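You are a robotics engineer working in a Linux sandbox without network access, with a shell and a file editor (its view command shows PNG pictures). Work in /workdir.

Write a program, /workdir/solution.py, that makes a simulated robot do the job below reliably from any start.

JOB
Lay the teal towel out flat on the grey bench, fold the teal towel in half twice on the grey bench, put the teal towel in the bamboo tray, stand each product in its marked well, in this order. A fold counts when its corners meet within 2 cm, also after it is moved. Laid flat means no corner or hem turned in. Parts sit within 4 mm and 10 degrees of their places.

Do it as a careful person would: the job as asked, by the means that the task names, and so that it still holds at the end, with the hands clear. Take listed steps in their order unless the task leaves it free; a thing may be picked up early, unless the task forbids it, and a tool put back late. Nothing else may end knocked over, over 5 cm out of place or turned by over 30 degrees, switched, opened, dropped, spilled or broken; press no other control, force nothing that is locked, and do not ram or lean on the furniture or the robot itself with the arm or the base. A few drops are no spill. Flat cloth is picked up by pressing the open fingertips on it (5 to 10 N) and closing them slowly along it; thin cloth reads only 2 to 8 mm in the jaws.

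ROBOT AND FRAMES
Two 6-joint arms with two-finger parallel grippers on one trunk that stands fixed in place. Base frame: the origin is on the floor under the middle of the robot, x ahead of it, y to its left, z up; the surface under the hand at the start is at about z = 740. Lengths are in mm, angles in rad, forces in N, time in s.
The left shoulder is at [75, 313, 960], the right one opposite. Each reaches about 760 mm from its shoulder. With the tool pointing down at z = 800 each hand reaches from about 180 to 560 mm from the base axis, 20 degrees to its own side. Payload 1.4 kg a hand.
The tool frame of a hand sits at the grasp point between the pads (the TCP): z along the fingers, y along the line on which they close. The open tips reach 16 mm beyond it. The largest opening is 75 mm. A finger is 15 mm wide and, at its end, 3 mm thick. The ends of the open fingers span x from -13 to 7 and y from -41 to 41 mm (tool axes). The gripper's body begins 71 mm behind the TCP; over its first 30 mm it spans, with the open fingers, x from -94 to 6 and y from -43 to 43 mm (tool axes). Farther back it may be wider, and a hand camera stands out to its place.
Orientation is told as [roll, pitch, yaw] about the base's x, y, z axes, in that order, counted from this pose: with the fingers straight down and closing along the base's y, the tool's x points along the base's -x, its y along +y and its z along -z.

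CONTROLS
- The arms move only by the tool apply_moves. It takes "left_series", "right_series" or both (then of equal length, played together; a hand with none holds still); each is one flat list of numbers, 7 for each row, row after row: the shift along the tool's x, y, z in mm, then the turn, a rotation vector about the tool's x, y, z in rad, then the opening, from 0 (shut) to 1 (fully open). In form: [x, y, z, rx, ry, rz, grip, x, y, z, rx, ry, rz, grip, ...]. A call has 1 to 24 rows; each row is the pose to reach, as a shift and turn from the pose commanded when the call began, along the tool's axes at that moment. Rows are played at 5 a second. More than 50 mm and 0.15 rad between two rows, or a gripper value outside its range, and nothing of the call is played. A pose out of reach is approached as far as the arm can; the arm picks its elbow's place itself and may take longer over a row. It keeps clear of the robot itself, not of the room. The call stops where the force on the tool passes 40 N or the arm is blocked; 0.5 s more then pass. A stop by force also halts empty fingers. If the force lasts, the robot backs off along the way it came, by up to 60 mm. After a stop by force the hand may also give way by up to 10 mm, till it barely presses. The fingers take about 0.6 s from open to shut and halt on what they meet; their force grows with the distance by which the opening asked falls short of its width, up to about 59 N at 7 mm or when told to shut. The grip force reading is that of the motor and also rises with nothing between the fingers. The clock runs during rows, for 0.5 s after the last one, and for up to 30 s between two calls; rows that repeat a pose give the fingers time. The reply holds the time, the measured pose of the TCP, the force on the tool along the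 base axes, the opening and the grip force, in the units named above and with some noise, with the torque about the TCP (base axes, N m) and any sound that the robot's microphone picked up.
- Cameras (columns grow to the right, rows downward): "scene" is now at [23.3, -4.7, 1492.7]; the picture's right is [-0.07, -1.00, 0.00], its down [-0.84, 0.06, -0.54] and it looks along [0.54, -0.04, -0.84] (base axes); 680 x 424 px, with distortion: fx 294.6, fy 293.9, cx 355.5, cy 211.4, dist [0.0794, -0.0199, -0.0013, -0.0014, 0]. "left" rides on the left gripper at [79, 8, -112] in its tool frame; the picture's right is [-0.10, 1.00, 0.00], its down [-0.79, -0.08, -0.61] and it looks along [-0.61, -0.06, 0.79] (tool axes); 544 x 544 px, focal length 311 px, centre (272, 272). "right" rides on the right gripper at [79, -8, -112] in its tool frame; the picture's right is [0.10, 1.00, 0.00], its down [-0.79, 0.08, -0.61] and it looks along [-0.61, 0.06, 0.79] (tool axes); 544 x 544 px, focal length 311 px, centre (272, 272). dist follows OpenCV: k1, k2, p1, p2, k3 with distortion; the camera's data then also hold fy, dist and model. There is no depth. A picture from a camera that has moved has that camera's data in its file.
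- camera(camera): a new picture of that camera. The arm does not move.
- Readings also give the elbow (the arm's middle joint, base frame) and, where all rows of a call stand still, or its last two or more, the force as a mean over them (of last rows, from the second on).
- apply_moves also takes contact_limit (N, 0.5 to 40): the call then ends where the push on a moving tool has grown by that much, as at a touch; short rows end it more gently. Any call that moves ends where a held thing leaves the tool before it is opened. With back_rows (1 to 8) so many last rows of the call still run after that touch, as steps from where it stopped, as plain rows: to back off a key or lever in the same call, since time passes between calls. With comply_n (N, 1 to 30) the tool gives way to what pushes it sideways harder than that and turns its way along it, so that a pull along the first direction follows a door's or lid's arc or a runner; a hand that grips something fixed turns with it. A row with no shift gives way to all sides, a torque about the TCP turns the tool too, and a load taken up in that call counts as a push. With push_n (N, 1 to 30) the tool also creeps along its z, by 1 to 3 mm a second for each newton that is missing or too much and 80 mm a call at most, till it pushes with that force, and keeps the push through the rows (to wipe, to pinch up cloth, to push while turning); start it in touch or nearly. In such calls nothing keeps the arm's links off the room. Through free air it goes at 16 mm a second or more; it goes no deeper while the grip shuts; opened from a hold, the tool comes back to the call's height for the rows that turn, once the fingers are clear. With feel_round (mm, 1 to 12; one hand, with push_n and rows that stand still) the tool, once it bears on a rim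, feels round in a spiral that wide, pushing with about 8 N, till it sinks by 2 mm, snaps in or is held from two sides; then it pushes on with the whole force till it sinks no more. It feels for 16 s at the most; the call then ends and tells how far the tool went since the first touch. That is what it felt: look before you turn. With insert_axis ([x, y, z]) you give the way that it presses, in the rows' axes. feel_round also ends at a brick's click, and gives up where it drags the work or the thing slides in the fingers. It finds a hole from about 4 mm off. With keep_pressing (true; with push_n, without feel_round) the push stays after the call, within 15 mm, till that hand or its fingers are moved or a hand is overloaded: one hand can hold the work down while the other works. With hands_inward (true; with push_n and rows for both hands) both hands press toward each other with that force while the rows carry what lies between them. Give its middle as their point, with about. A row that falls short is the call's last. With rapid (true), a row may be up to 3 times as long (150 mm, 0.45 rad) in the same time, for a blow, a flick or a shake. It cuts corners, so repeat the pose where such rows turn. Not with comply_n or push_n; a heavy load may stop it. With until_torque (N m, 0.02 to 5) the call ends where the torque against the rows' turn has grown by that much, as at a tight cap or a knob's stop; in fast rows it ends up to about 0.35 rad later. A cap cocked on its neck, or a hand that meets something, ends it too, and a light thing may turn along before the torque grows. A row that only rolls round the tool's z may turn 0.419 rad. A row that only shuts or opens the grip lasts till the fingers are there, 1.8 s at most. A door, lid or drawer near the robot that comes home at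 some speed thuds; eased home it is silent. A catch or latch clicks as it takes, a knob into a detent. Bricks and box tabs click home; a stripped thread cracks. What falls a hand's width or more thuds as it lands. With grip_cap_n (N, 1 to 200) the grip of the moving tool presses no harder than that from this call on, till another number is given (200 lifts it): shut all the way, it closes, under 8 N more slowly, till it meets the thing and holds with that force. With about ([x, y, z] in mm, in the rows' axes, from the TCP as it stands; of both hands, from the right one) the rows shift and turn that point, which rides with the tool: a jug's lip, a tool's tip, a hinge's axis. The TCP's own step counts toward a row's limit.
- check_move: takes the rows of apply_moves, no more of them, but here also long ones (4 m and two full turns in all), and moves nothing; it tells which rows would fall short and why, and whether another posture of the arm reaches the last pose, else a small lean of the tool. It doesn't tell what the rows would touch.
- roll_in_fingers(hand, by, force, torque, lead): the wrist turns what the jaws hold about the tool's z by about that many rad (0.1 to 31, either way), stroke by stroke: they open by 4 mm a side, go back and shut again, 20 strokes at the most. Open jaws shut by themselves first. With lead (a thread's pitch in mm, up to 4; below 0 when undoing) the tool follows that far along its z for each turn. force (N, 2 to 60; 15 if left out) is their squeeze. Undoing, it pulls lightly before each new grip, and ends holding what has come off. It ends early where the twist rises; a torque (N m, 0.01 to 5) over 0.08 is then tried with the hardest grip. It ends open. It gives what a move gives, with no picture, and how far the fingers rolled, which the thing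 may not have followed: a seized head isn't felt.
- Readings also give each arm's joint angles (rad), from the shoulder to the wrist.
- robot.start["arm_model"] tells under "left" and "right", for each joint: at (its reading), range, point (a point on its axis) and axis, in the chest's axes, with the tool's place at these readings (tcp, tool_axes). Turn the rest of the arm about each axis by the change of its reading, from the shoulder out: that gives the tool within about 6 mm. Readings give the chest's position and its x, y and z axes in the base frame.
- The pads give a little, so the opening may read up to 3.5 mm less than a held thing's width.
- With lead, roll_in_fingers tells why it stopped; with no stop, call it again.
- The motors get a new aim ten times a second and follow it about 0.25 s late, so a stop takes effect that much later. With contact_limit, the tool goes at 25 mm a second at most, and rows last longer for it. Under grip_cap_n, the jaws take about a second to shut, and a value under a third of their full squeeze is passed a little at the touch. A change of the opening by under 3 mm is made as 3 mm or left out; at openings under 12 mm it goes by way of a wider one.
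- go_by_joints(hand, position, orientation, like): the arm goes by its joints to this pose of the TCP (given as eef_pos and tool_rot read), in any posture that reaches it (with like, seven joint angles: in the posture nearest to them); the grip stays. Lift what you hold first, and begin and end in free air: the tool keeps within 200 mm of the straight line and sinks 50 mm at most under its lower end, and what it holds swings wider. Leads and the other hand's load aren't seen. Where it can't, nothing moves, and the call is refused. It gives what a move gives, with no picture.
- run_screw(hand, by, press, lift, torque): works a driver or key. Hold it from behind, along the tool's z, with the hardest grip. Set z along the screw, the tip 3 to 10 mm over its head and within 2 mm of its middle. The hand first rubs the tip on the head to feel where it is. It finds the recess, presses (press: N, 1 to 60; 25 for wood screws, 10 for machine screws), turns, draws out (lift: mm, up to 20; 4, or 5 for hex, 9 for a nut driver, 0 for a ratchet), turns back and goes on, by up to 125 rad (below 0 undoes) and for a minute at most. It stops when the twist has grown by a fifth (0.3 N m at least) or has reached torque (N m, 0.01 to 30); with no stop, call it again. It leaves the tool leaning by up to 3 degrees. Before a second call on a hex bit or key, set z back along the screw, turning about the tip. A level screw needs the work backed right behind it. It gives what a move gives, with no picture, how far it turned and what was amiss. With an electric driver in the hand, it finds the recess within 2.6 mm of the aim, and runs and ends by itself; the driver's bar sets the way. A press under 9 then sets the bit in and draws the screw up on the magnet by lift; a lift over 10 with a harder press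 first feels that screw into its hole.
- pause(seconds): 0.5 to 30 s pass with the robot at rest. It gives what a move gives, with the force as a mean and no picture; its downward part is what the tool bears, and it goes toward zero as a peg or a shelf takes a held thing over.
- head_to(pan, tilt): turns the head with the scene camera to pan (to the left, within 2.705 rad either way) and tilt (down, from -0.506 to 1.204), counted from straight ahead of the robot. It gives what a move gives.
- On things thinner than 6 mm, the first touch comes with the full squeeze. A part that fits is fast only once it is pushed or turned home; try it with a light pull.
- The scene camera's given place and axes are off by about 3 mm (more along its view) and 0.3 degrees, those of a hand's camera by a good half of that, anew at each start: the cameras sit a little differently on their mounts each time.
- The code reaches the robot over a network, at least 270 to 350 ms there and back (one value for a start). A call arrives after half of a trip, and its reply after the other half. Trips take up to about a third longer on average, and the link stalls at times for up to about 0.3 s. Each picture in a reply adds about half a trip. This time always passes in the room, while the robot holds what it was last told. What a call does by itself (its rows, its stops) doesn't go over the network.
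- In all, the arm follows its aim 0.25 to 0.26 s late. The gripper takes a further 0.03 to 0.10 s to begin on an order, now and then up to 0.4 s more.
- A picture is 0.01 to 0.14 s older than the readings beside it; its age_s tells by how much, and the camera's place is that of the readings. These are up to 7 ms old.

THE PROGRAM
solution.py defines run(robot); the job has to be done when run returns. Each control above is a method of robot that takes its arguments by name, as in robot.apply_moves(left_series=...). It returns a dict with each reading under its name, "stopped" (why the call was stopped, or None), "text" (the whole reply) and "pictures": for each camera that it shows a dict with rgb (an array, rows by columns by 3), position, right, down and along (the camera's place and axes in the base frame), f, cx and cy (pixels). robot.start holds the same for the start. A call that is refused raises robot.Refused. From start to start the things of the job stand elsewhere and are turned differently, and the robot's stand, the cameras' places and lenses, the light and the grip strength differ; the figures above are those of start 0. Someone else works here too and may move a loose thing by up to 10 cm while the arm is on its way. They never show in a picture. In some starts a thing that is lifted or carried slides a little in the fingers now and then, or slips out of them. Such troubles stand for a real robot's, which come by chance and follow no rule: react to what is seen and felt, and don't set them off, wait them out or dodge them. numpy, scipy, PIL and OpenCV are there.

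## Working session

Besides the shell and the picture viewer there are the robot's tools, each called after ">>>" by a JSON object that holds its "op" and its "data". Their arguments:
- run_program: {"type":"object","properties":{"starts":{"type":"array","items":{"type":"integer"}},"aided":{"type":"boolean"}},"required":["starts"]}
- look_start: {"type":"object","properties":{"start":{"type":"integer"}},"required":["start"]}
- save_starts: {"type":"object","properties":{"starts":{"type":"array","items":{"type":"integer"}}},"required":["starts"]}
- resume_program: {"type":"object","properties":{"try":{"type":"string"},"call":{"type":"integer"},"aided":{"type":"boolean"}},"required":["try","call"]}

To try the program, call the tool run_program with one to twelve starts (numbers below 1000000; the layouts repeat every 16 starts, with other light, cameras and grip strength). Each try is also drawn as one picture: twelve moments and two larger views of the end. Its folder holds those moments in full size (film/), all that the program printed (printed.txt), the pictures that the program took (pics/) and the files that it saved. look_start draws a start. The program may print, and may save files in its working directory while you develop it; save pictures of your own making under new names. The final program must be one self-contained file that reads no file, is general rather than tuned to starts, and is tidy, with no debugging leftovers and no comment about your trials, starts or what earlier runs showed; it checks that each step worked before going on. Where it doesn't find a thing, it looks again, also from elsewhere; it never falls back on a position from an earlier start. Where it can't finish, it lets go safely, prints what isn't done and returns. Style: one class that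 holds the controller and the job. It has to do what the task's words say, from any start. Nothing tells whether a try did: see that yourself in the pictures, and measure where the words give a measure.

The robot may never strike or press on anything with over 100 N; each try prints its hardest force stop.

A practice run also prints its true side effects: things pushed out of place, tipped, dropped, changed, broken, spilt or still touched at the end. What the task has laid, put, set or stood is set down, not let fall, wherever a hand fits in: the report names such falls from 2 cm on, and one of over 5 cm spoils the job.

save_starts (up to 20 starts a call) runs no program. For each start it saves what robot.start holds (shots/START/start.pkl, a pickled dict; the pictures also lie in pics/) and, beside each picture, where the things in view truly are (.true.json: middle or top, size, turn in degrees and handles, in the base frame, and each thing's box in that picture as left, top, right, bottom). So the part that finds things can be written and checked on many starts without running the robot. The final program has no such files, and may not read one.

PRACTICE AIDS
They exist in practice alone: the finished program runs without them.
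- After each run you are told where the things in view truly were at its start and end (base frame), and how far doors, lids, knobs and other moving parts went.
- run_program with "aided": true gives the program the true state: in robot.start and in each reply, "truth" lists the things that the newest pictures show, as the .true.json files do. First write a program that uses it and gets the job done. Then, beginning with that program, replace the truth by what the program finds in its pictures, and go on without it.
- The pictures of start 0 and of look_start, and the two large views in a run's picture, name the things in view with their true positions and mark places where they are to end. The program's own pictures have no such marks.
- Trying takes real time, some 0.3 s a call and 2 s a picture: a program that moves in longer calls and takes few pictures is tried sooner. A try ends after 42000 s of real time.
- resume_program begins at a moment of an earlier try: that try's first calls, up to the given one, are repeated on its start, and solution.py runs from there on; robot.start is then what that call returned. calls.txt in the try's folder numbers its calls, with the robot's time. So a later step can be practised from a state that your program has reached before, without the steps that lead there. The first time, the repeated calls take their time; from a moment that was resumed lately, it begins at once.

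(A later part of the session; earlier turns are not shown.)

```bash
cd /workdir; mkdir -p dev; cat > dev/base.py <<'EOF'
import pickle, time
import numpy as np, cv2
from scipy.spatial.transform import Rotation as Rot
R0=np.diag([-1.,1.,-1.])
def rot(rpy): return Rot.from_euler('xyz',rpy).as_matrix()@R0
def ori(yaw=0,tilt=0,roll=0):
    return Rot.from_euler('z',yaw,degrees=True).as_matrix()@Rot.from_euler('y',-tilt,degrees=True).as_matrix()@Rot.from_euler('x',roll,degrees=True).as_matrix()@R0
class B:
    def __init__(s,robot):
        s.r=robot; s.last=robot.start; s.grip={h:min(1,s.last[h+'_finger_gap']/75) for h in('left','right')}; s.log=[]; s.n=0
    def pose(s,h): return np.array(s.last[h+'_eef_pos']),rot(s.last[h+'_tool_rot'])
    def call(s,name,**k):
        t=time.time()
        r=getattr(s.r,name)(**k)
        if 'left_eef_pos' in r: s.last=r
        s.log.append((name,k,r)); 
        print(len(s.log),name,'t=%.1f'%(time.time()-t),'clock',r.get('clock'),'stopped',r.get('stopped'),list(r.get('pictures',{})))
        return r
    def move(s,step=30,turn=.12,hold=1,grip={},**k):
        T={h:k.pop(h) for h in('left','right') if h in k}
        D={};n=1
        for h,(p,R) in T.items():
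            p0,Rm=s.pose(h)
            d=Rm.T@(np.array(p)-p0); w=Rot.from_matrix(Rm.T@R).as_rotvec()
            D[h]=(d,w); n=max(n,int(np.ceil(np.linalg.norm(d)/step)),int(np.ceil(np.linalg.norm(w)/turn)))
        a={}
        for h,(d,w) in D.items():
            g=grip.get(h,s.grip[h]); s.grip[h]=g
            a[h+'_series']=[float(v) for i in range(n+hold) for v in [*(d*min(1,(i+1)/n)),*(w*min(1,(i+1)/n)),g]]
        r=s.call('apply_moves',**a,**k)
        for h,(p,R) in T.items():
            p1,R1=s.pose(h); print('   ',h,'err',(p1-p).round(1),np.degrees(Rot.from_matrix(R1@R.T).as_rotvec()).round(1),'F',r[h+'_contact_force'],'q',r[h+'_joint angles'],'gap',r[h+'_finger_gap'])
        return r
    def cam(s,c): return s.call('camera',camera=c)
    def save(s): pickle.dump((s.r.start,s.log),open('log.pkl','wb'))
EOF
cat dev/base.py > solution.py; cat >> solution.py <<'EOF'
def run(robot):
    b=B(robot)
    r=b.move(left=([250,480,980],ori(30)),right=([250,-480,980],ori(-30)))
    print(r['text'])
    r=b.cam('scene'); print(r['text'])
    b.move(right=([430,-30,900],ori(30)))
    b.cam('right'); b.cam('scene')
    b.move(right=([330,-60,860],ori(0)))
    b.cam('right')
    b.move(right=([250,-480,980],ori(-30)),left=([420,250,920],ori(0,0)))
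    b.cam('left'); b.cam('scene')
    b.move(left=([600,220,900],ori(-10,20)))
    b.cam('left'); b.cam('scene')
    b.move(left=([660,210,880],ori(-10,45)))
    b.cam('left'); b.cam('scene')
    b.move(left=([420,350,960],ori(-10,0)))
    print(robot.check_move(left_series=[-300,0,0,0,0,0,1])['text'])
    b.save()
EOF
```

```text
(no output)
```

>>> {"op": "run_program", "data": {"starts": [0], "aided": true}}

```text
start 0: the program ran to its end; ended at 28 s after 18 calls; force stops 0; side effects: none; picture: runs/003_start0/film.png
truly, at the start (base frame, mm): teal towel middle [404.0, 1.0, 758.0], its own corners [[280.0, -23.0, 743.0], [403.0, -98.0, 743.0], [526.0, -28.0, 743.0], [370.0, 110.0, 743.0]], 35% lying open; grey bench top [600.0, -55.0, 740.0], turned -90.0 degrees; facial tray top [399.0, -414.0, 745.0], turned -112.0 degrees; facial caddy middle [657.0, 210.0, 750.0], turned 38.0 degrees; small cleanser bottle middle [473.0, 266.0, 792.0], turned -85.0 degrees; small toner bottle middle [478.0, 198.0, 788.0], turned -85.0 degrees; small serum bottle middle [467.0, 334.0, 781.0], turned -85.0 degrees; small mask jar middle [410.0, 193.0, 769.0], turned -85.0 degrees; small cream jar middle [399.0, 328.0, 768.0], turned -85.0 degrees; small eye gel vial middle [405.0, 261.0, 776.0], turned -85.0 degrees; goods board middle [439.0, 263.0, 744.0], turned -85.0 degrees; bamboo tray middle [399.0, -414.0, 751.0], turned -112.0 degrees
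truly, at the end (base frame, mm): teal towel middle [404.0, 1.0, 758.0], its own corners [[280.0, -23.0, 743.0], [403.0, -98.0, 743.0], [526.0, -28.0, 743.0], [370.0, 110.0, 743.0]], 35% lying open; grey bench top [600.0, -55.0, 740.0], turned -90.0 degrees; facial tray top [399.0, -414.0, 745.0], turned -112.0 degrees; facial caddy middle [657.0, 210.0, 750.0], turned 38.0 degrees; small cleanser bottle middle [473.0, 266.0, 792.0], turned -85.0 degrees; small toner bottle middle [478.0, 198.0, 788.0], turned -85.0 degrees; small serum bottle middle [467.0, 334.0, 781.0], turned -85.0 degrees; small mask jar middle [410.0, 193.0, 769.0], turned -85.0 degrees; small cream jar middle [399.0, 328.0, 768.0], turned -85.0 degrees; small eye gel vial middle [405.0, 261.0, 776.0], turned -85.0 degrees; goods board middle [439.0, 263.0, 744.0], turned -85.0 degrees; bamboo tray middle [399.0, -414.0, 751.0], turned -112.0 degrees
0.0
left_joint angles: [-0.724, 0.12, 0.0, 1.689, 1.33, 1.574, -0.202]
left_elbow: [99.1, 334.0, 1222.1]
right_eef_pos: [247.6, -478.2, 979.3]
right_tool_rot: [-0.005, 0.005, -0.526]
right_contact_force: [-2.7, 3.4, -1.8]
right_wrist_torque: [0.02, 0.03, -0.07]
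right_finger_gap: 74.9
right_finger_force: 0.1
right_joint angles: [-0.723, 0.115, 0.0, 1.707, 1.325, 1.578, -0.197]
right_elbow: [97.9, -332.9, 1222.0]
left joints allow a turn about the tool's z of: [1.92, -2.443]
right joints allow a turn about the tool's z of: [2.443, -1.92]
chest position: [0.0, -0.0, 960.0]
chest axes: [[1.0, 0.0, 0.0], [0.0, 1.0, 0.0], [0.0, 0.0, 1.0]]
head pan, tilt: [-0.068, 1.002]
2 camera t=1.0 clock None stopped None ['scene']
taken
3 apply_moves t=4.0 clock 8.7 stopped None []
    right err [ 1.4 -3.2 11.2] [ 1.2 -1.8 -0.8] F [-6.5, -5.2, -0.2] q [0.614, 1.03, 0.0, 0.555, 1.52, 1.574, 0.105] gap 74.9
4 camera t=0.9 clock None stopped None ['right']
5 camera t=1.2 clock None stopped None ['scene']
6 apply_moves t=2.0 clock 11.9 stopped None []
    right err [-3.3 -5.7 -7. ] [-1.3  1.4  0.4] F [7.4, 4.6, -0.7] q [0.648, 0.567, 0.0, 1.611, 0.997, 1.574, 0.641] gap 74.9
7 camera t=0.9 clock None stopped None ['right']
8 apply_moves t=3.8 clock 16.5 stopped None []
    left err [ 1.4  1.3 -1.7] [-0.3 -0.4  0.1] F [3.9, 0.7, 0.1] q [0.117, 0.539, 0.0, 1.381, 1.215, 1.567, 0.119] gap 74.9
    right err [-2.1 -1.5 -2.5] [-0. -0. -0.] F [-0.6, 1.0, -0.9] q [-0.733, 0.119, 0.0, 1.709, 1.311, 1.571, -0.209] gap 74.9
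9 camera t=1.1 clock None stopped None ['left']
10 camera t=1.1 clock None stopped None ['scene']
11 apply_moves t=2.3 clock 20.1 stopped None []
    left err [0.2 1.6 6.3] [ 0.2 -1.   0.5] F [1.4, 0.0, 1.7] q [0.145, 1.183, 0.0, 0.276, 1.318, 1.569, -0.021] gap 74.9
12 camera t=1.0 clock None stopped None ['left']
13 camera t=1.2 clock None stopped None ['scene']
14 apply_moves t=1.7 clock 23.1 stopped None []
    left err [ -7.9  -1.2 -23.6] [ 0.6  3.4 -0.2] F [-3.2, -0.5, -2.0] q [0.148, 0.902, 0.0, 1.141, 0.372, 1.55, -0.023] gap 74.9
15 camera t=0.9 clock None stopped None ['left']
16 camera t=1.2 clock None stopped None ['scene']
17 apply_moves t=2.6 clock 27.3 stopped None []
    left err [ 3.2 -0.6  3.9] [-1.  -1.7 -0.3] F [-1.7, 0.0, -2.8] q [-0.11, 0.517, 0.0, 1.232, 1.367, 1.55, -0.29] gap 74.9
left hand would fall short: row 1 (row 1: joint 4 at its end (1 is at the shoulder); short by 250.0 mm and 0.0 rad; no clear posture reaches the last pose from here)
```

```bash
cd /workdir; ls -R runs/003_start0 | head -70; head -30 runs/003_start0/printed.txt; cat runs/003_start0/calls.txt | head -30
```

```text
runs/003_start0:
calls.txt
film
film.png
log.pkl
pics
printed.txt
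solution.py

runs/003_start0/film:
00_0s.png
01_4s.png
02_4s.png
03_10s.png
04_16s.png
05_16s.png
06_17s.png
07_17s.png
08_21s.png
09_24s.png
10_24s.png
11_28s.png

runs/003_start0/pics:
000_left.json
000_left.png
000_right.json
000_right.png
000_scene.json
000_scene.png
002_scene.json
002_scene.png
004_right.json
004_right.png
005_scene.json
005_scene.png
007_right.json
007_right.png
010_left.json
010_left.png
011_scene.json
011_scene.png
013_left.json
013_left.png
014_scene.json
014_scene.png
016_left.json
016_left.png
017_scene.json
017_scene.png
1 apply_moves t=3.4 clock 3.7 stopped None []
    left err [-0.3  0.   2.3] [ 0.3  0.  -0.1] F [0.1, 0.1, 0.7] q [-0.724, 0.12, 0.0, 1.689, 1.33, 1.574, -0.202] gap 74.9
    right err [-2.4  1.8 -0.7] [-0.1  0.4 -0.1] F [-2.7, 3.4, -1.8] q [-0.723, 0.115, 0.0, 1.707, 1.325, 1.578, -0.197] gap 74.9
clock: 3.7
left_eef_pos: [249.7, 480.0, 982.3]
left_tool_rot: [0.004, -0.002, 0.522]
left_contact_force: [0.1, 0.1, 0.7]
left_wrist_torque: [-0.03, 0.03, -0.05]
left_finger_gap: 74.9
left_finger_force: 0.0
left_joint angles: [-0.724, 0.12, 0.0, 1.689, 1.33, 1.574, -0.202]
left_elbow: [99.1, 334.0, 1222.1]
right_eef_pos: [247.6, -478.2, 979.3]
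right_tool_rot: [-0.005, 0.005, -0.526]
right_contact_force: [-2.7, 3.4, -1.8]
right_wrist_torque: [0.02, 0.03, -0.07]
right_finger_gap: 74.9
right_finger_force: 0.1
right_joint angles: [-0.723, 0.115, 0.0, 1.707, 1.325, 1.578, -0.197]
right_elbow: [97.9, -332.9, 1222.0]
left joints allow a turn about the tool's z of: [1.92, -2.443]
right joints allow a turn about the tool's z of: [2.443, -1.92]
chest position: [0.0, -0.0, 960.0]
chest axes: [[1.0, 0.0, 0.0], [0.0, 1.0, 0.0], [0.0, 0.0, 1.0]]
head pan, tilt: [-0.068, 1.002]
2 camera t=1.0 clock None stopped None ['scene']
taken
3 apply_moves t=4.0 clock 8.7 stopped None []
    right err [ 1.4 -3.2 11.2] [ 1.2 -1.8 -0.8] F [-6.5, -5.2, -0.2] q [0.614, 1.03, 0.0, 0.555, 1.52, 1.574, 0.105] gap 74.9
4 camera t=0.9 clock None stopped None ['right']
1 3.7 s apply_moves
2 4.1 s camera
3 8.7 s apply_moves
4 9.1 s camera
5 9.7 s camera
6 11.9 s apply_moves
7 12.3 s camera
8 16.5 s apply_moves
9 16.9 s camera
10 17.4 s camera
11 20.1 s apply_moves
12 20.5 s camera
13 21.1 s camera
14 23.1 s apply_moves
15 23.4 s camera
16 24.1 s camera
17 27.3 s apply_moves
18 27.7 s check_move
```

View /workdir/runs/003_start0/film.png

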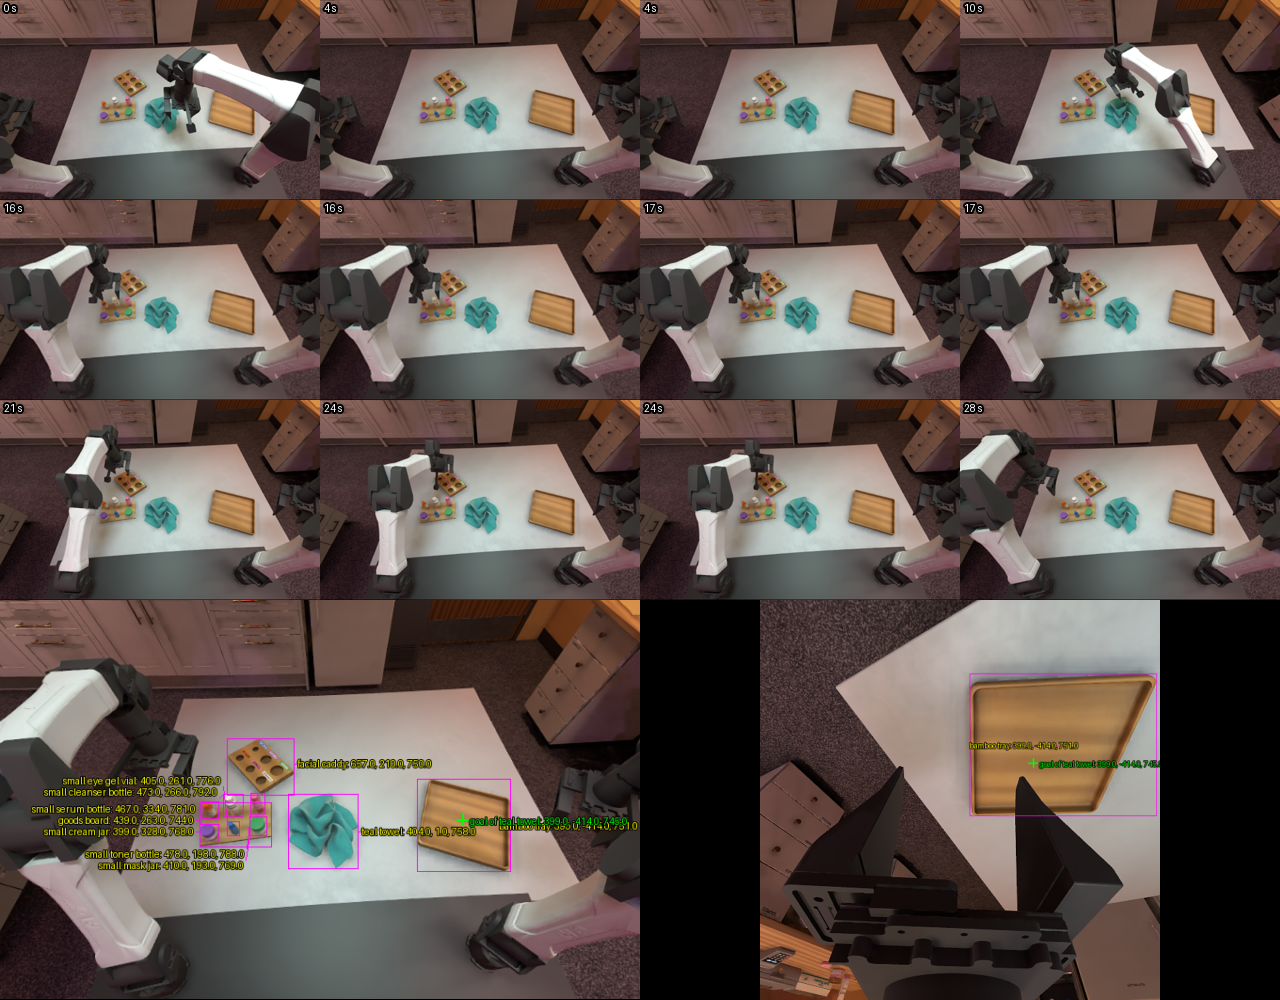

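```bash
cd /workdir; python3 -c "
import cv2,numpy as np
P='runs/003_start0/pics/'
r=lambda n:cv2.imread(P+n+'.png')
a=[r(n) for n in['004_right','007_right','010_left','013_left','016_left']]
s=cv2.resize(r('002_scene')[130:311,200:381],(544,544),interpolation=cv2.INTER_CUBIC)
cv2.imwrite('tmp/a.png',np.vstack([np.hstack(a[:3]),np.hstack(a[3:]+[s])]))
cv2.imwrite('tmp/b.png',np.hstack([cv2.resize(r(n)[60:330,220:500],None,fx=3,fy=3,interpolation=cv2.INTER_CUBIC) for n in['005_scene']]+[cv2.resize(r(n)[60:330,100:380],None,fx=3,fy=3,interpolation=cv2.INTER_CUBIC) for n in['014_scene']]))
"
```

```text
(no output)
```

View /workdir/tmp/a.png

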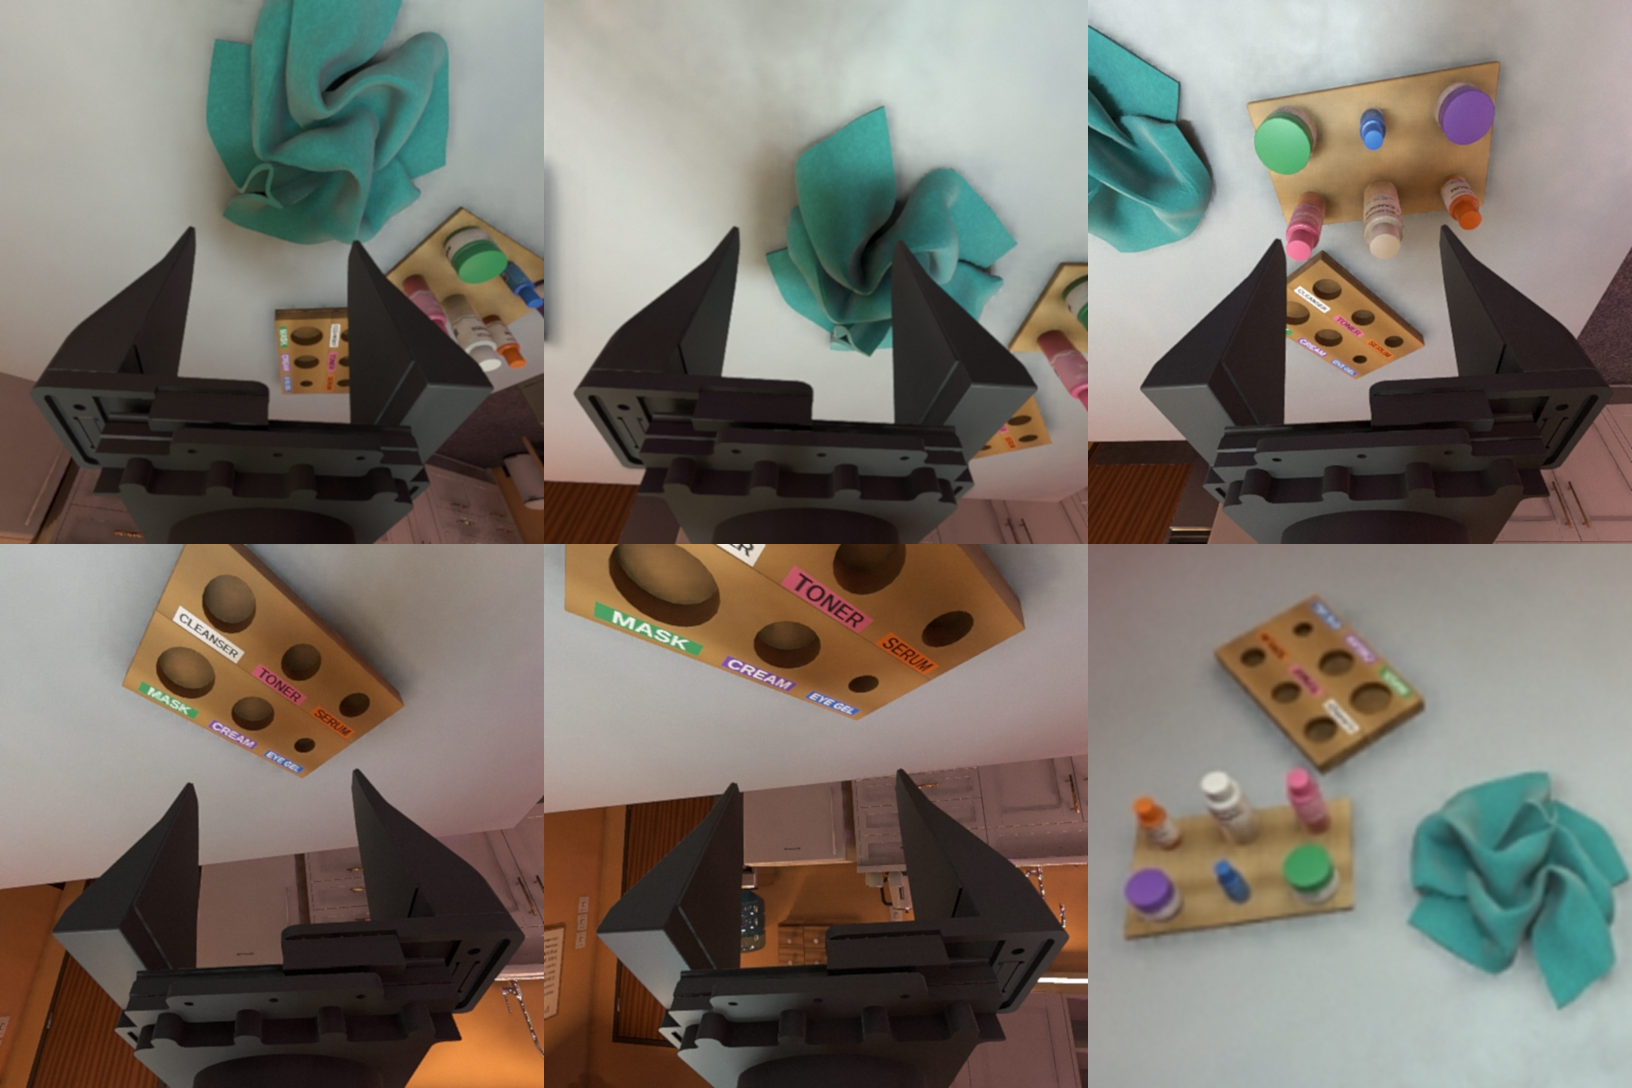

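View /workdir/tmp/b.png

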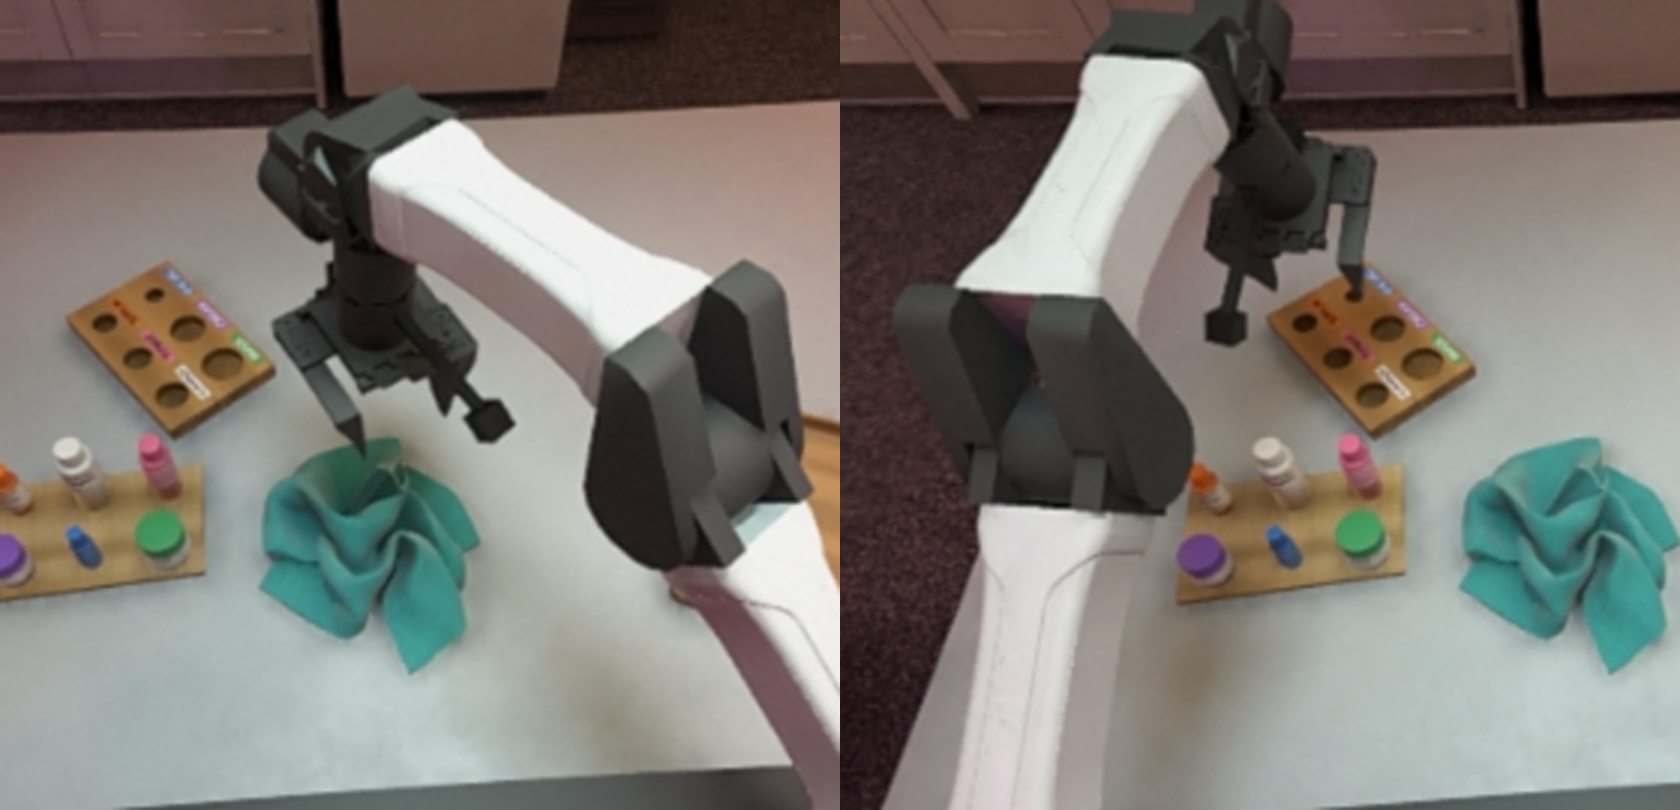

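```bash
cd /workdir; python3 -c "
import cv2,numpy as np
im=cv2.imread('runs/003_start0/pics/013_left.png')
cv2.imwrite('tmp/a.png',cv2.resize(im[0:250,110:420],None,fx=5,fy=5,interpolation=cv2.INTER_CUBIC))
"; cat runs/003_start0/pics/013_left.json; python3 -c "
import pickle
s,l=pickle.load(open('runs/003_start0/log.pkl','rb'))
print(l[11][2].keys()); print(l[11][2]['truth']); print(l[10][2].keys());print(l[-1][2]['text'])"
```

```text
{"position": [487.7, 247.7, 982.2], "right": [0.2524, 0.9668, 0.0406], "down": [0.5033, -0.167, 0.8478], "along": [0.8264, -0.1935, -0.5287], "f": 311.3, "cx": 272.0, "cy": 272.0, "age_s": 0.047}dict_keys(['stopped', 'text', 'taken', 'truth', 'pictures'])
[{'name': 'teal towel', 'centre': [404.0, 1.0, 758.0], 'corners': [[280.0, -23.0, 743.0], [403.0, -98.0, 743.0], [527.0, -9.0, 743.0], [370.0, 110.0, 743.0]], 'top_z': 801.0, 'own_corners': [[280.0, -23.0, 743.0], [403.0, -98.0, 743.0], [526.0, -28.0, 743.0], [370.0, 110.0, 743.0]], 'lies_open': 0.35}, {'name': 'grey bench', 'top': [600.0, -55.0, 740.0], 'size': [1190.0, 850.0], 'yaw': -90.0}, {'name': 'facial tray', 'top': [399.0, -414.0, 745.0], 'size': [228.0, 228.0], 'yaw': -112.0}, {'name': 'facial caddy', 'centre': [657.0, 210.0, 750.0], 'size': [200.0, 130.0, 20.0], 'yaw': 38.0, 'tilt': 0, 'foot_top_z': [740.0, 760.0]}, {'name': 'small cleanser bottle', 'centre': [473.0, 266.0, 792.0], 'size': [32.0, 32.0, 88.0], 'yaw': -85.0, 'tilt': 0, 'foot_top_z': [748.0, 836.0]}, {'name': 'small toner bottle', 'centre': [478.0, 198.0, 788.0], 'size': [28.0, 28.0, 80.0], 'yaw': -85.0, 'tilt': 0, 'foot_top_z': [748.0, 828.0]}, {'name': 'small serum bottle', 'centre': [467.0, 334.0, 781.0], 'size': [24.0, 24.0, 66.0], 'yaw': -85.0, 'tilt': 0, 'foot_top_z': [748.0, 814.0]}, {'name': 'small mask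 jar', 'centre': [410.0, 193.0, 769.0], 'size': [42.0, 42.0, 42.0], 'yaw': -85.0, 'tilt': 0, 'foot_top_z': [748.0, 790.0]}, {'name': 'small cream jar', 'centre': [399.0, 328.0, 768.0], 'size': [36.0, 36.0, 40.0], 'yaw': -85.0, 'tilt': 0, 'foot_top_z': [748.0, 788.0]}, {'name': 'small eye gel vial', 'centre': [405.0, 261.0, 776.0], 'size': [19.0, 19.0, 56.0], 'yaw': -85.0, 'tilt': 0, 'foot_top_z': [748.0, 804.0]}, {'name': 'goods board', 'centre': [439.0, 263.0, 744.0], 'size': [200.0, 120.0, 8.0], 'yaw': -85.0, 'tilt': 0, 'foot_top_z': [740.0, 748.0]}, {'name': 'bamboo tray', 'centre': [399.0, -414.0, 751.0], 'size': [240.0, 240.0, 22.0], 'yaw': -112.0, 'tilt': 0, 'foot_top_z': [740.0, 762.0]}]
dict_keys(['stopped', 'text', 'clock', 'left_eef_pos', 'left_tool_rot', 'left_contact_force', 'left_wrist_torque', 'left_finger_gap', 'left_finger_force', 'left_joint angles', 'left_elbow', 'right_eef_pos', 'right_tool_rot', 'right_contact_force', 'right_wrist_torque', 'right_finger_gap', 'right_finger_force', 'right_joint angles', 'right_elbow', "left joints allow a turn about the tool's z of", 'chest position', 'chest axes', 'head pan, tilt', 'truth', 'pictures'])
clock: 27.3
left_eef_pos: [423.2, 349.4, 963.9]
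left_tool_rot: [-0.012, -0.033, -0.18]
left_contact_force: [-1.7, 0.0, -2.8]
left_wrist_torque: [-0.07, -0.08, -0.07]
left_finger_gap: 74.9
left_finger_force: 0.0
left_joint angles: [-0.11, 0.517, 0.0, 1.232, 1.367, 1.55, -0.29]
left_elbow: [208.9, 315.9, 1189.9]
right_eef_pos: [248.0, -481.8, 977.7]
right_tool_rot: [0.0, -0.003, -0.524]
right_contact_force: [-0.7, 0.9, -0.6]
right_wrist_torque: [-0.06, 0.02, -0.02]
right_finger_gap: 74.9
right_finger_force: 0.1
right_joint angles: [-0.733, 0.12, 0.0, 1.707, 1.311, 1.571, -0.209]
right_elbow: [98.0, -334.1, 1221.9]
left joints allow a turn about the tool's z of: [1.745, -2.443]
chest position: [0.0, -0.0, 960.0]
chest axes: [[1.0, 0.0, 0.0], [0.0, 1.0, 0.0], [0.0, 0.0, 1.0]]
head pan, tilt: [-0.068, 1.002]
```

View /workdir/tmp/a.png

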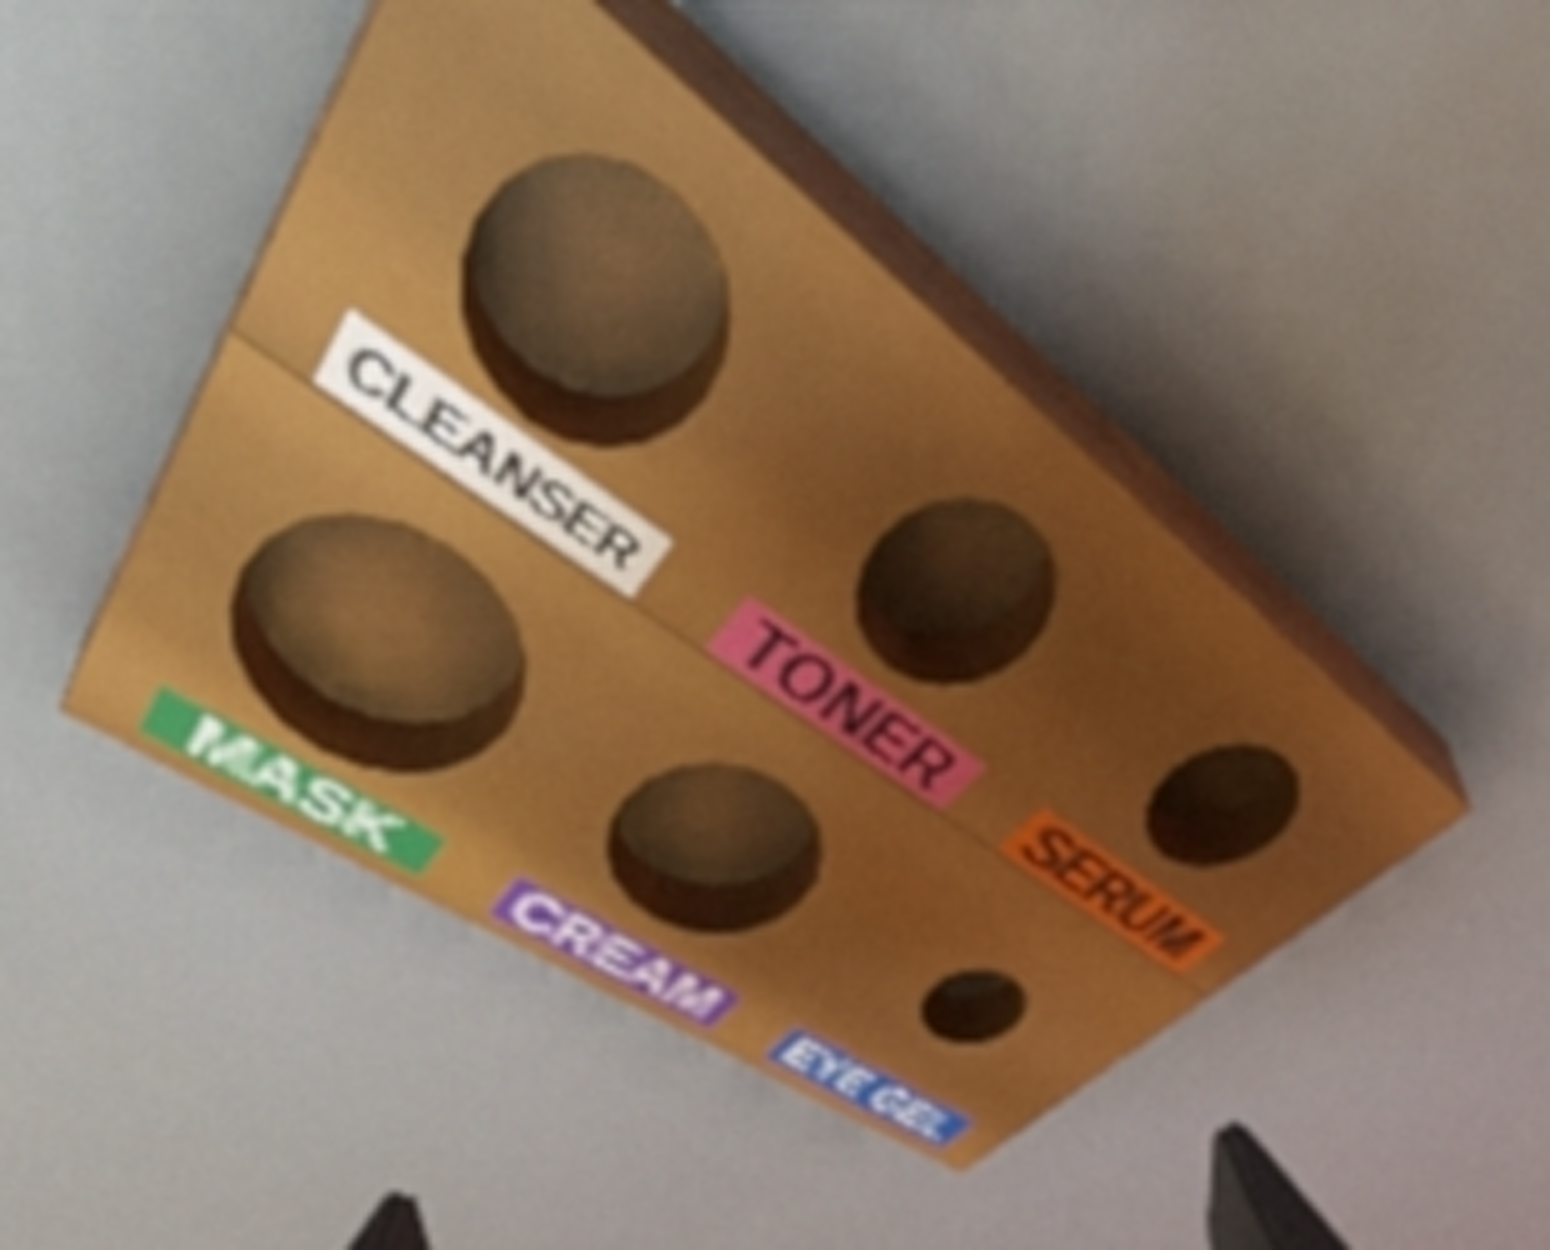

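```bash
cd /workdir; cat > tmp/t1.py <<'EOF'
import cv2,numpy as np,json
from scipy.spatial.transform import Rotation as Rot
im=cv2.imread('runs/003_start0/pics/013_left.png'); c=json.load(open('runs/003_start0/pics/013_left.json'))
h=lambda p:np.array([*p,1.])
q=np.cross(np.cross(h((62,708)),h((372,0))),np.cross(h((1470,808)),h((597,0))));q=q[:2]/q[2]
px=(np.array([q,(62,708),(960,1172),(1470,808),(228,328),(1205,998)])+.5)/5-.5+[110,0]
# caddy frame yaw 38: +x toward serum end; -y mask side
obj=np.array([[-100,65,0],[-100,-65,0],[100,-65,0],[100,65,0],[-100,0,0],[100,0,0]],float)
K=np.array([[311.3,0,271.5],[0,311.3,271.5],[0,0,1]])
ok,r,t=cv2.solvePnP(obj,px,K,None)
print(cv2.projectPoints(obj,r,t,K,None)[0][:,0]-px)
R=cv2.Rodrigues(r)[0]; C=Rot.from_euler('z',38,degrees=True).as_matrix()
Rc=C@R.T; pc=C@(-R.T@t[:,0])+[657,210,760]
Rr=np.array([c['right'],c['down'],c['along']]).T
print(pc-c['position'],np.degrees(Rot.from_matrix(Rc@Rr.T).as_rotvec()))
S=6
X,Y=np.meshgrid(np.arange(-110*S,110*S)/S,-np.arange(-75*S,75*S)/S)
uv=cv2.projectPoints(np.c_[X.ravel(),Y.ravel(),0*X.ravel()],r,t,K,None)[0].reshape(*X.shape,2).astype('f4')
o=cv2.remap(im,uv,None,cv2.INTER_CUBIC)
for x in range(-100,101,10): cv2.line(o,((x+110)*S,0),((x+110)*S,2000),(255,255,255) if x%50==0 else (120,120,120),1)
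for y in range(-70,71,10): cv2.line(o,(0,(75-y)*S),(2000,(75-y)*S),(255,255,255) if y%50==0 else (120,120,120),1)
cv2.imwrite('tmp/a.png',o)
EOF
python3 tmp/t1.py
```

```text
[[ 1.11859485 -2.10479813]
 [ 1.72246211 -2.98207181]
 [ 1.33666176 -0.05236311]
 [ 0.89534479 -2.00649176]
 [-1.82173134  5.08777145]
 [-3.73397807  2.41262679]]
[6.9464349  0.65206421 7.00638514] [-1.50233281  0.93418773  1.04949483]
```

View /workdir/tmp/a.png

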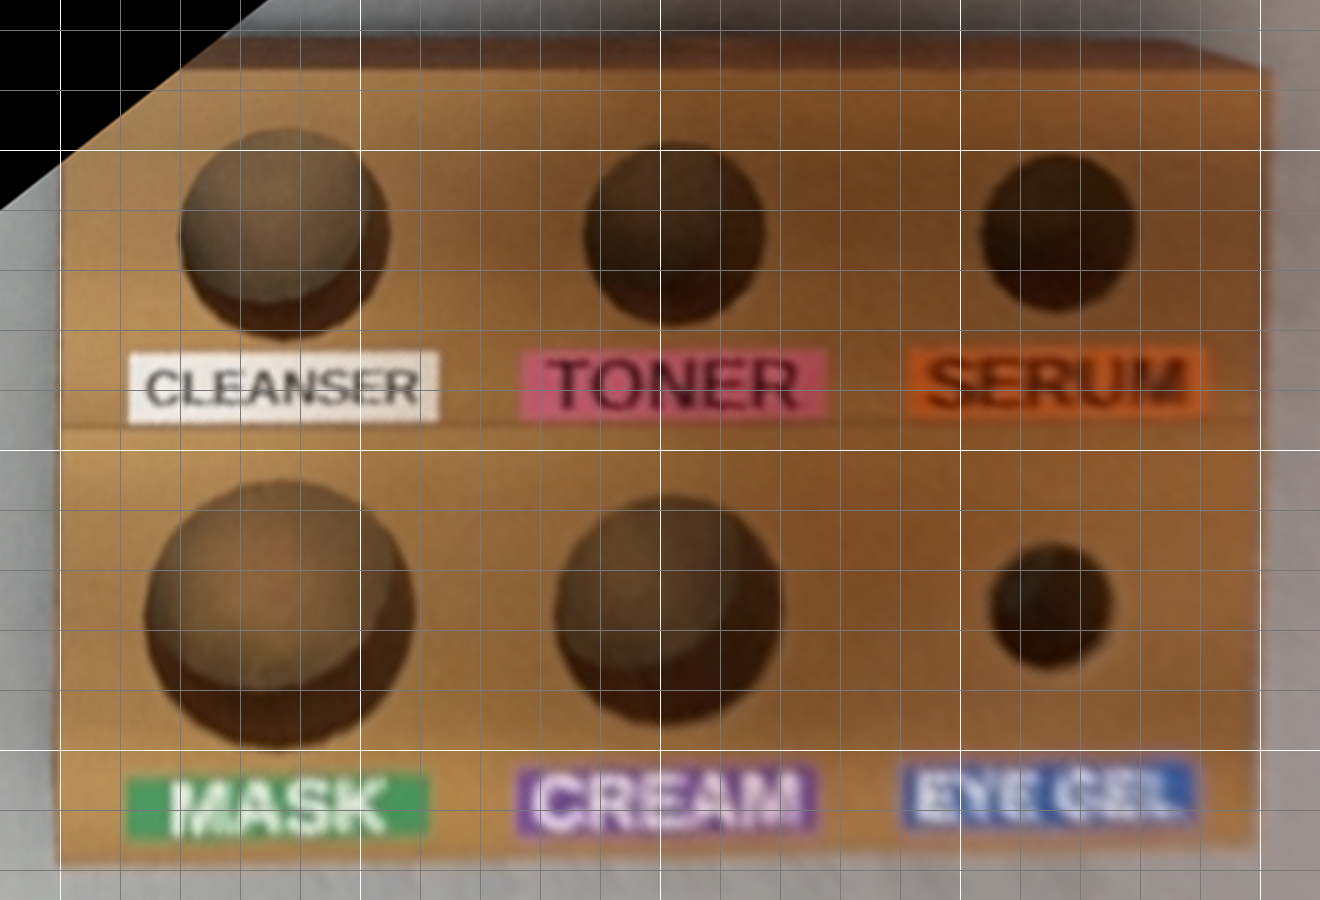

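```bash
cd /workdir; sed -i 's/^K=np/px=px[:4];obj=obj[:4]\nK=np/' tmp/t1.py; python3 tmp/t1.py
```

```text
[[ 0.1215205   0.43093556]
 [-0.53554147 -0.52287007]
 [ 0.24364453  0.3541873 ]
 [ 0.19780319 -0.41280873]]
[ 2.58628036 -1.24027277  1.39618271] [-1.13518338 -0.16093615  1.37763585]
```

View /workdir/tmp/a.png

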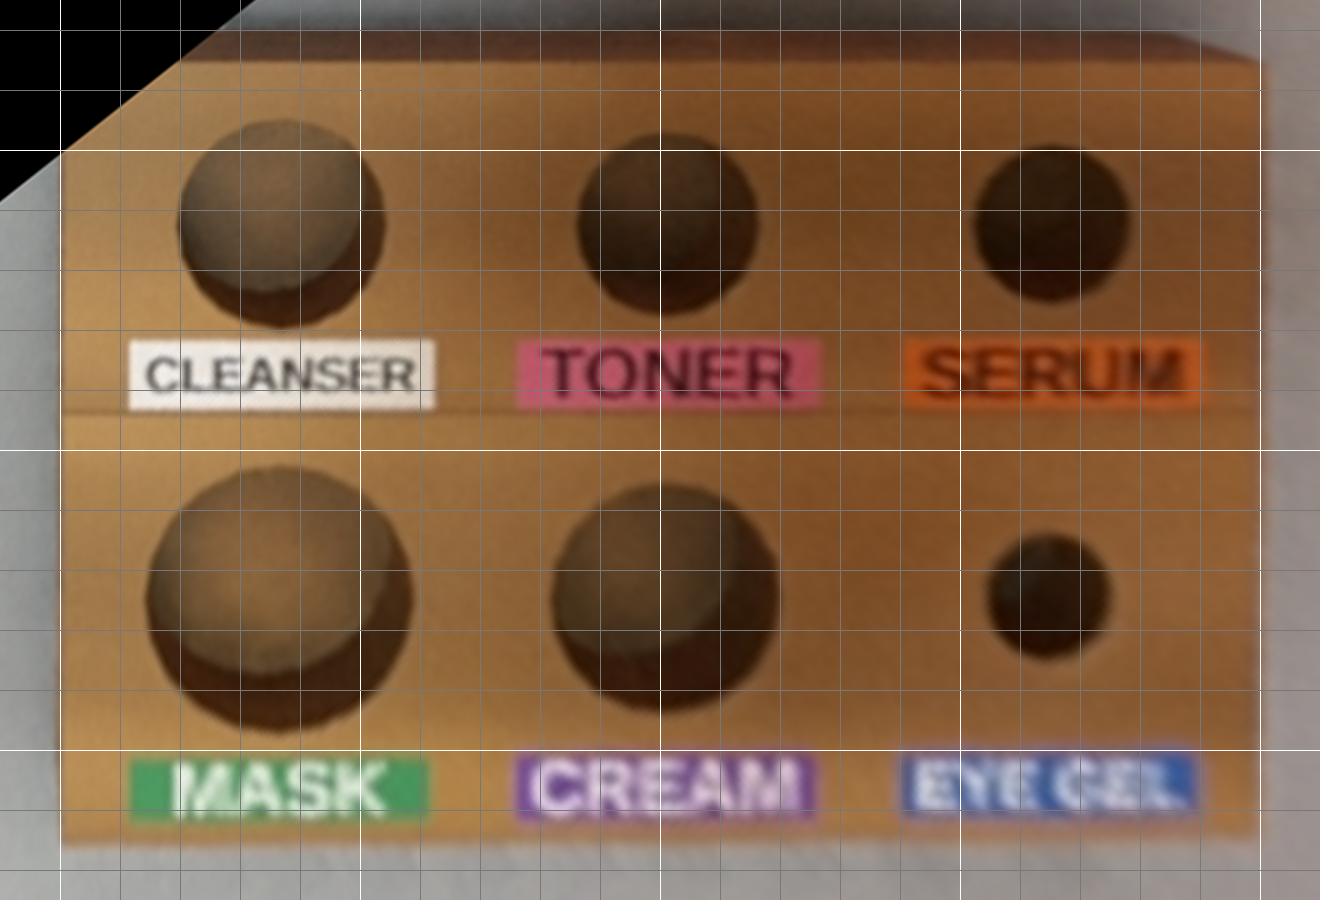

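```bash
cd /workdir; cat > dev/base.py <<'EOF'
import pickle, time
import numpy as np, cv2
from scipy.spatial.transform import Rotation as Rot
np.set_printoptions(suppress=True,linewidth=200)
R0=np.diag([-1.,1.,-1.])
H=('left','right')
def rot(rpy): return Rot.from_euler('xyz',rpy).as_matrix()@R0
def ori(yaw=0,tilt=0,roll=0):
    return Rot.from_euler('z',yaw,degrees=True).as_matrix()@Rot.from_euler('y',-tilt,degrees=True).as_matrix()@Rot.from_euler('x',roll,degrees=True).as_matrix()@R0
class B:
    def __init__(s,robot):
        s.r=robot; s.last=robot.start; s.grip={h:(1 if s.last[h+'_finger_gap']>70 else 0) for h in H}; s.log=[]; s.n=0
        s.cmd={h:s.pose(h) for h in H}
    def pose(s,h): return np.array(s.last[h+'_eef_pos']),rot(s.last[h+'_tool_rot'])
    def call(s,name,**k):
        t=time.time()
        r=getattr(s.r,name)(**k)
        if 'left_eef_pos' in r: s.last=r
        s.log.append((name,k,r,dict(s.cmd))); 
        print(len(s.log),name,'t=%.1f'%(time.time()-t),'clock',r.get('clock'),'stopped',r.get('stopped'),list(r.get('pictures',{})))
        if name=='apply_moves':
            x=[l for l in r['text'].split('\n') if not l.startswith(('left_','right_','clock','chest','head','left joints','right joints'))]
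            if x: print('     >>',x)
        return r
    def move(s,step=30,turn=.12,hold=1,grip={},n=1,ramp=False,**k):
        T={h:k.pop(h) for h in H if h in k}
        for h in grip: T.setdefault(h,s.cmd[h])
        D={}
        for h,(p,R) in T.items():
            p0,Rm=s.cmd[h]
            if R is None: R=Rm
            T[h]=(np.array(p,float),R)
            d=Rm.T@(np.array(p)-p0); w=Rot.from_matrix(Rm.T@R).as_rotvec()
            D[h]=(d,w); n=max(n,int(np.ceil(np.linalg.norm(d)/step)),int(np.ceil(np.linalg.norm(w)/turn)))
        a={}
        for h,(d,w) in D.items():
            g0=s.grip[h]; g=grip.get(h,g0); s.grip[h]=g
            a[h+'_series']=[float(v) for i in range(n+hold) for f in [min(1,(i+1)/n)] for v in [*(d*f),*(w*f),g0+(g-g0)*f if ramp else g]]
        s.cmd.update(T)
        r=s.call('apply_moves',**a,**k)
        for h,(p,R) in T.items():
            p1,R1=s.pose(h); print('   ',h,'at',p1,'err',(p1-p).round(1),np.degrees(Rot.from_matrix(R1@R.T).as_rotvec()).round(1),'F',r[h+'_contact_force'],'q',r[h+'_joint angles'],'gap',r[h+'_finger_gap'],r[h+'_finger_force'])
        return r
    def rel(s,h,d): return (s.cmd[h][0]+d,s.cmd[h][1])
    def cam(s,c):
        r=s.call('camera',camera=c)
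        for t in r.get('truth',[]):
            if t['name']=='teal towel': s.towel=np.array(t['own_corners']); print('     towel',t['own_corners'],t['top_z'],t['lies_open'])
        return r
    def save(s): pickle.dump((s.r.start,s.log),open('log.pkl','wb'))
EOF
cat dev/base.py > solution.py; cat >> solution.py <<'EOF'
def run(robot):
    b=B(robot)
    b.move(left=([300,200,950],ori(-10)),right=([300,-200,950],ori(10)))
    b.move(right=([300,-15,800],ori(20)))
    b.move(right=b.rel('right',[0,0,0]),n=3)
    for d in ([3,0,0],[3,0,0],[3,0,0],[-3,0,0],[-3,0,0],[-3,0,0],[0,3,0],[0,3,0],[0,-3,0],[0,-3,0],[0,0,3],[0,0,3],[0,0,-3],[0,0,-3]):
        b.move(right=b.rel('right',d))
    b.move(right=([300,-15,775],ori(20)),grip={'right':.55})
    b.cam('right')
    for i in range(8):
        b.move(right=b.rel('right',[0,0,-4]),hold=2)
    b.cam('right')
    b.move(grip={'right':0},n=10,ramp=True,hold=2)
    b.cam('right')
    b.move(right=b.rel('right',[0,0,60]),step=10)
    b.cam('right');b.cam('scene')
    b.move(right=b.rel('right',[50,0,220]),step=20)
    b.cam('right');b.cam('scene');b.cam('left')
    b.save()
EOF
```

```text
(no output)
```

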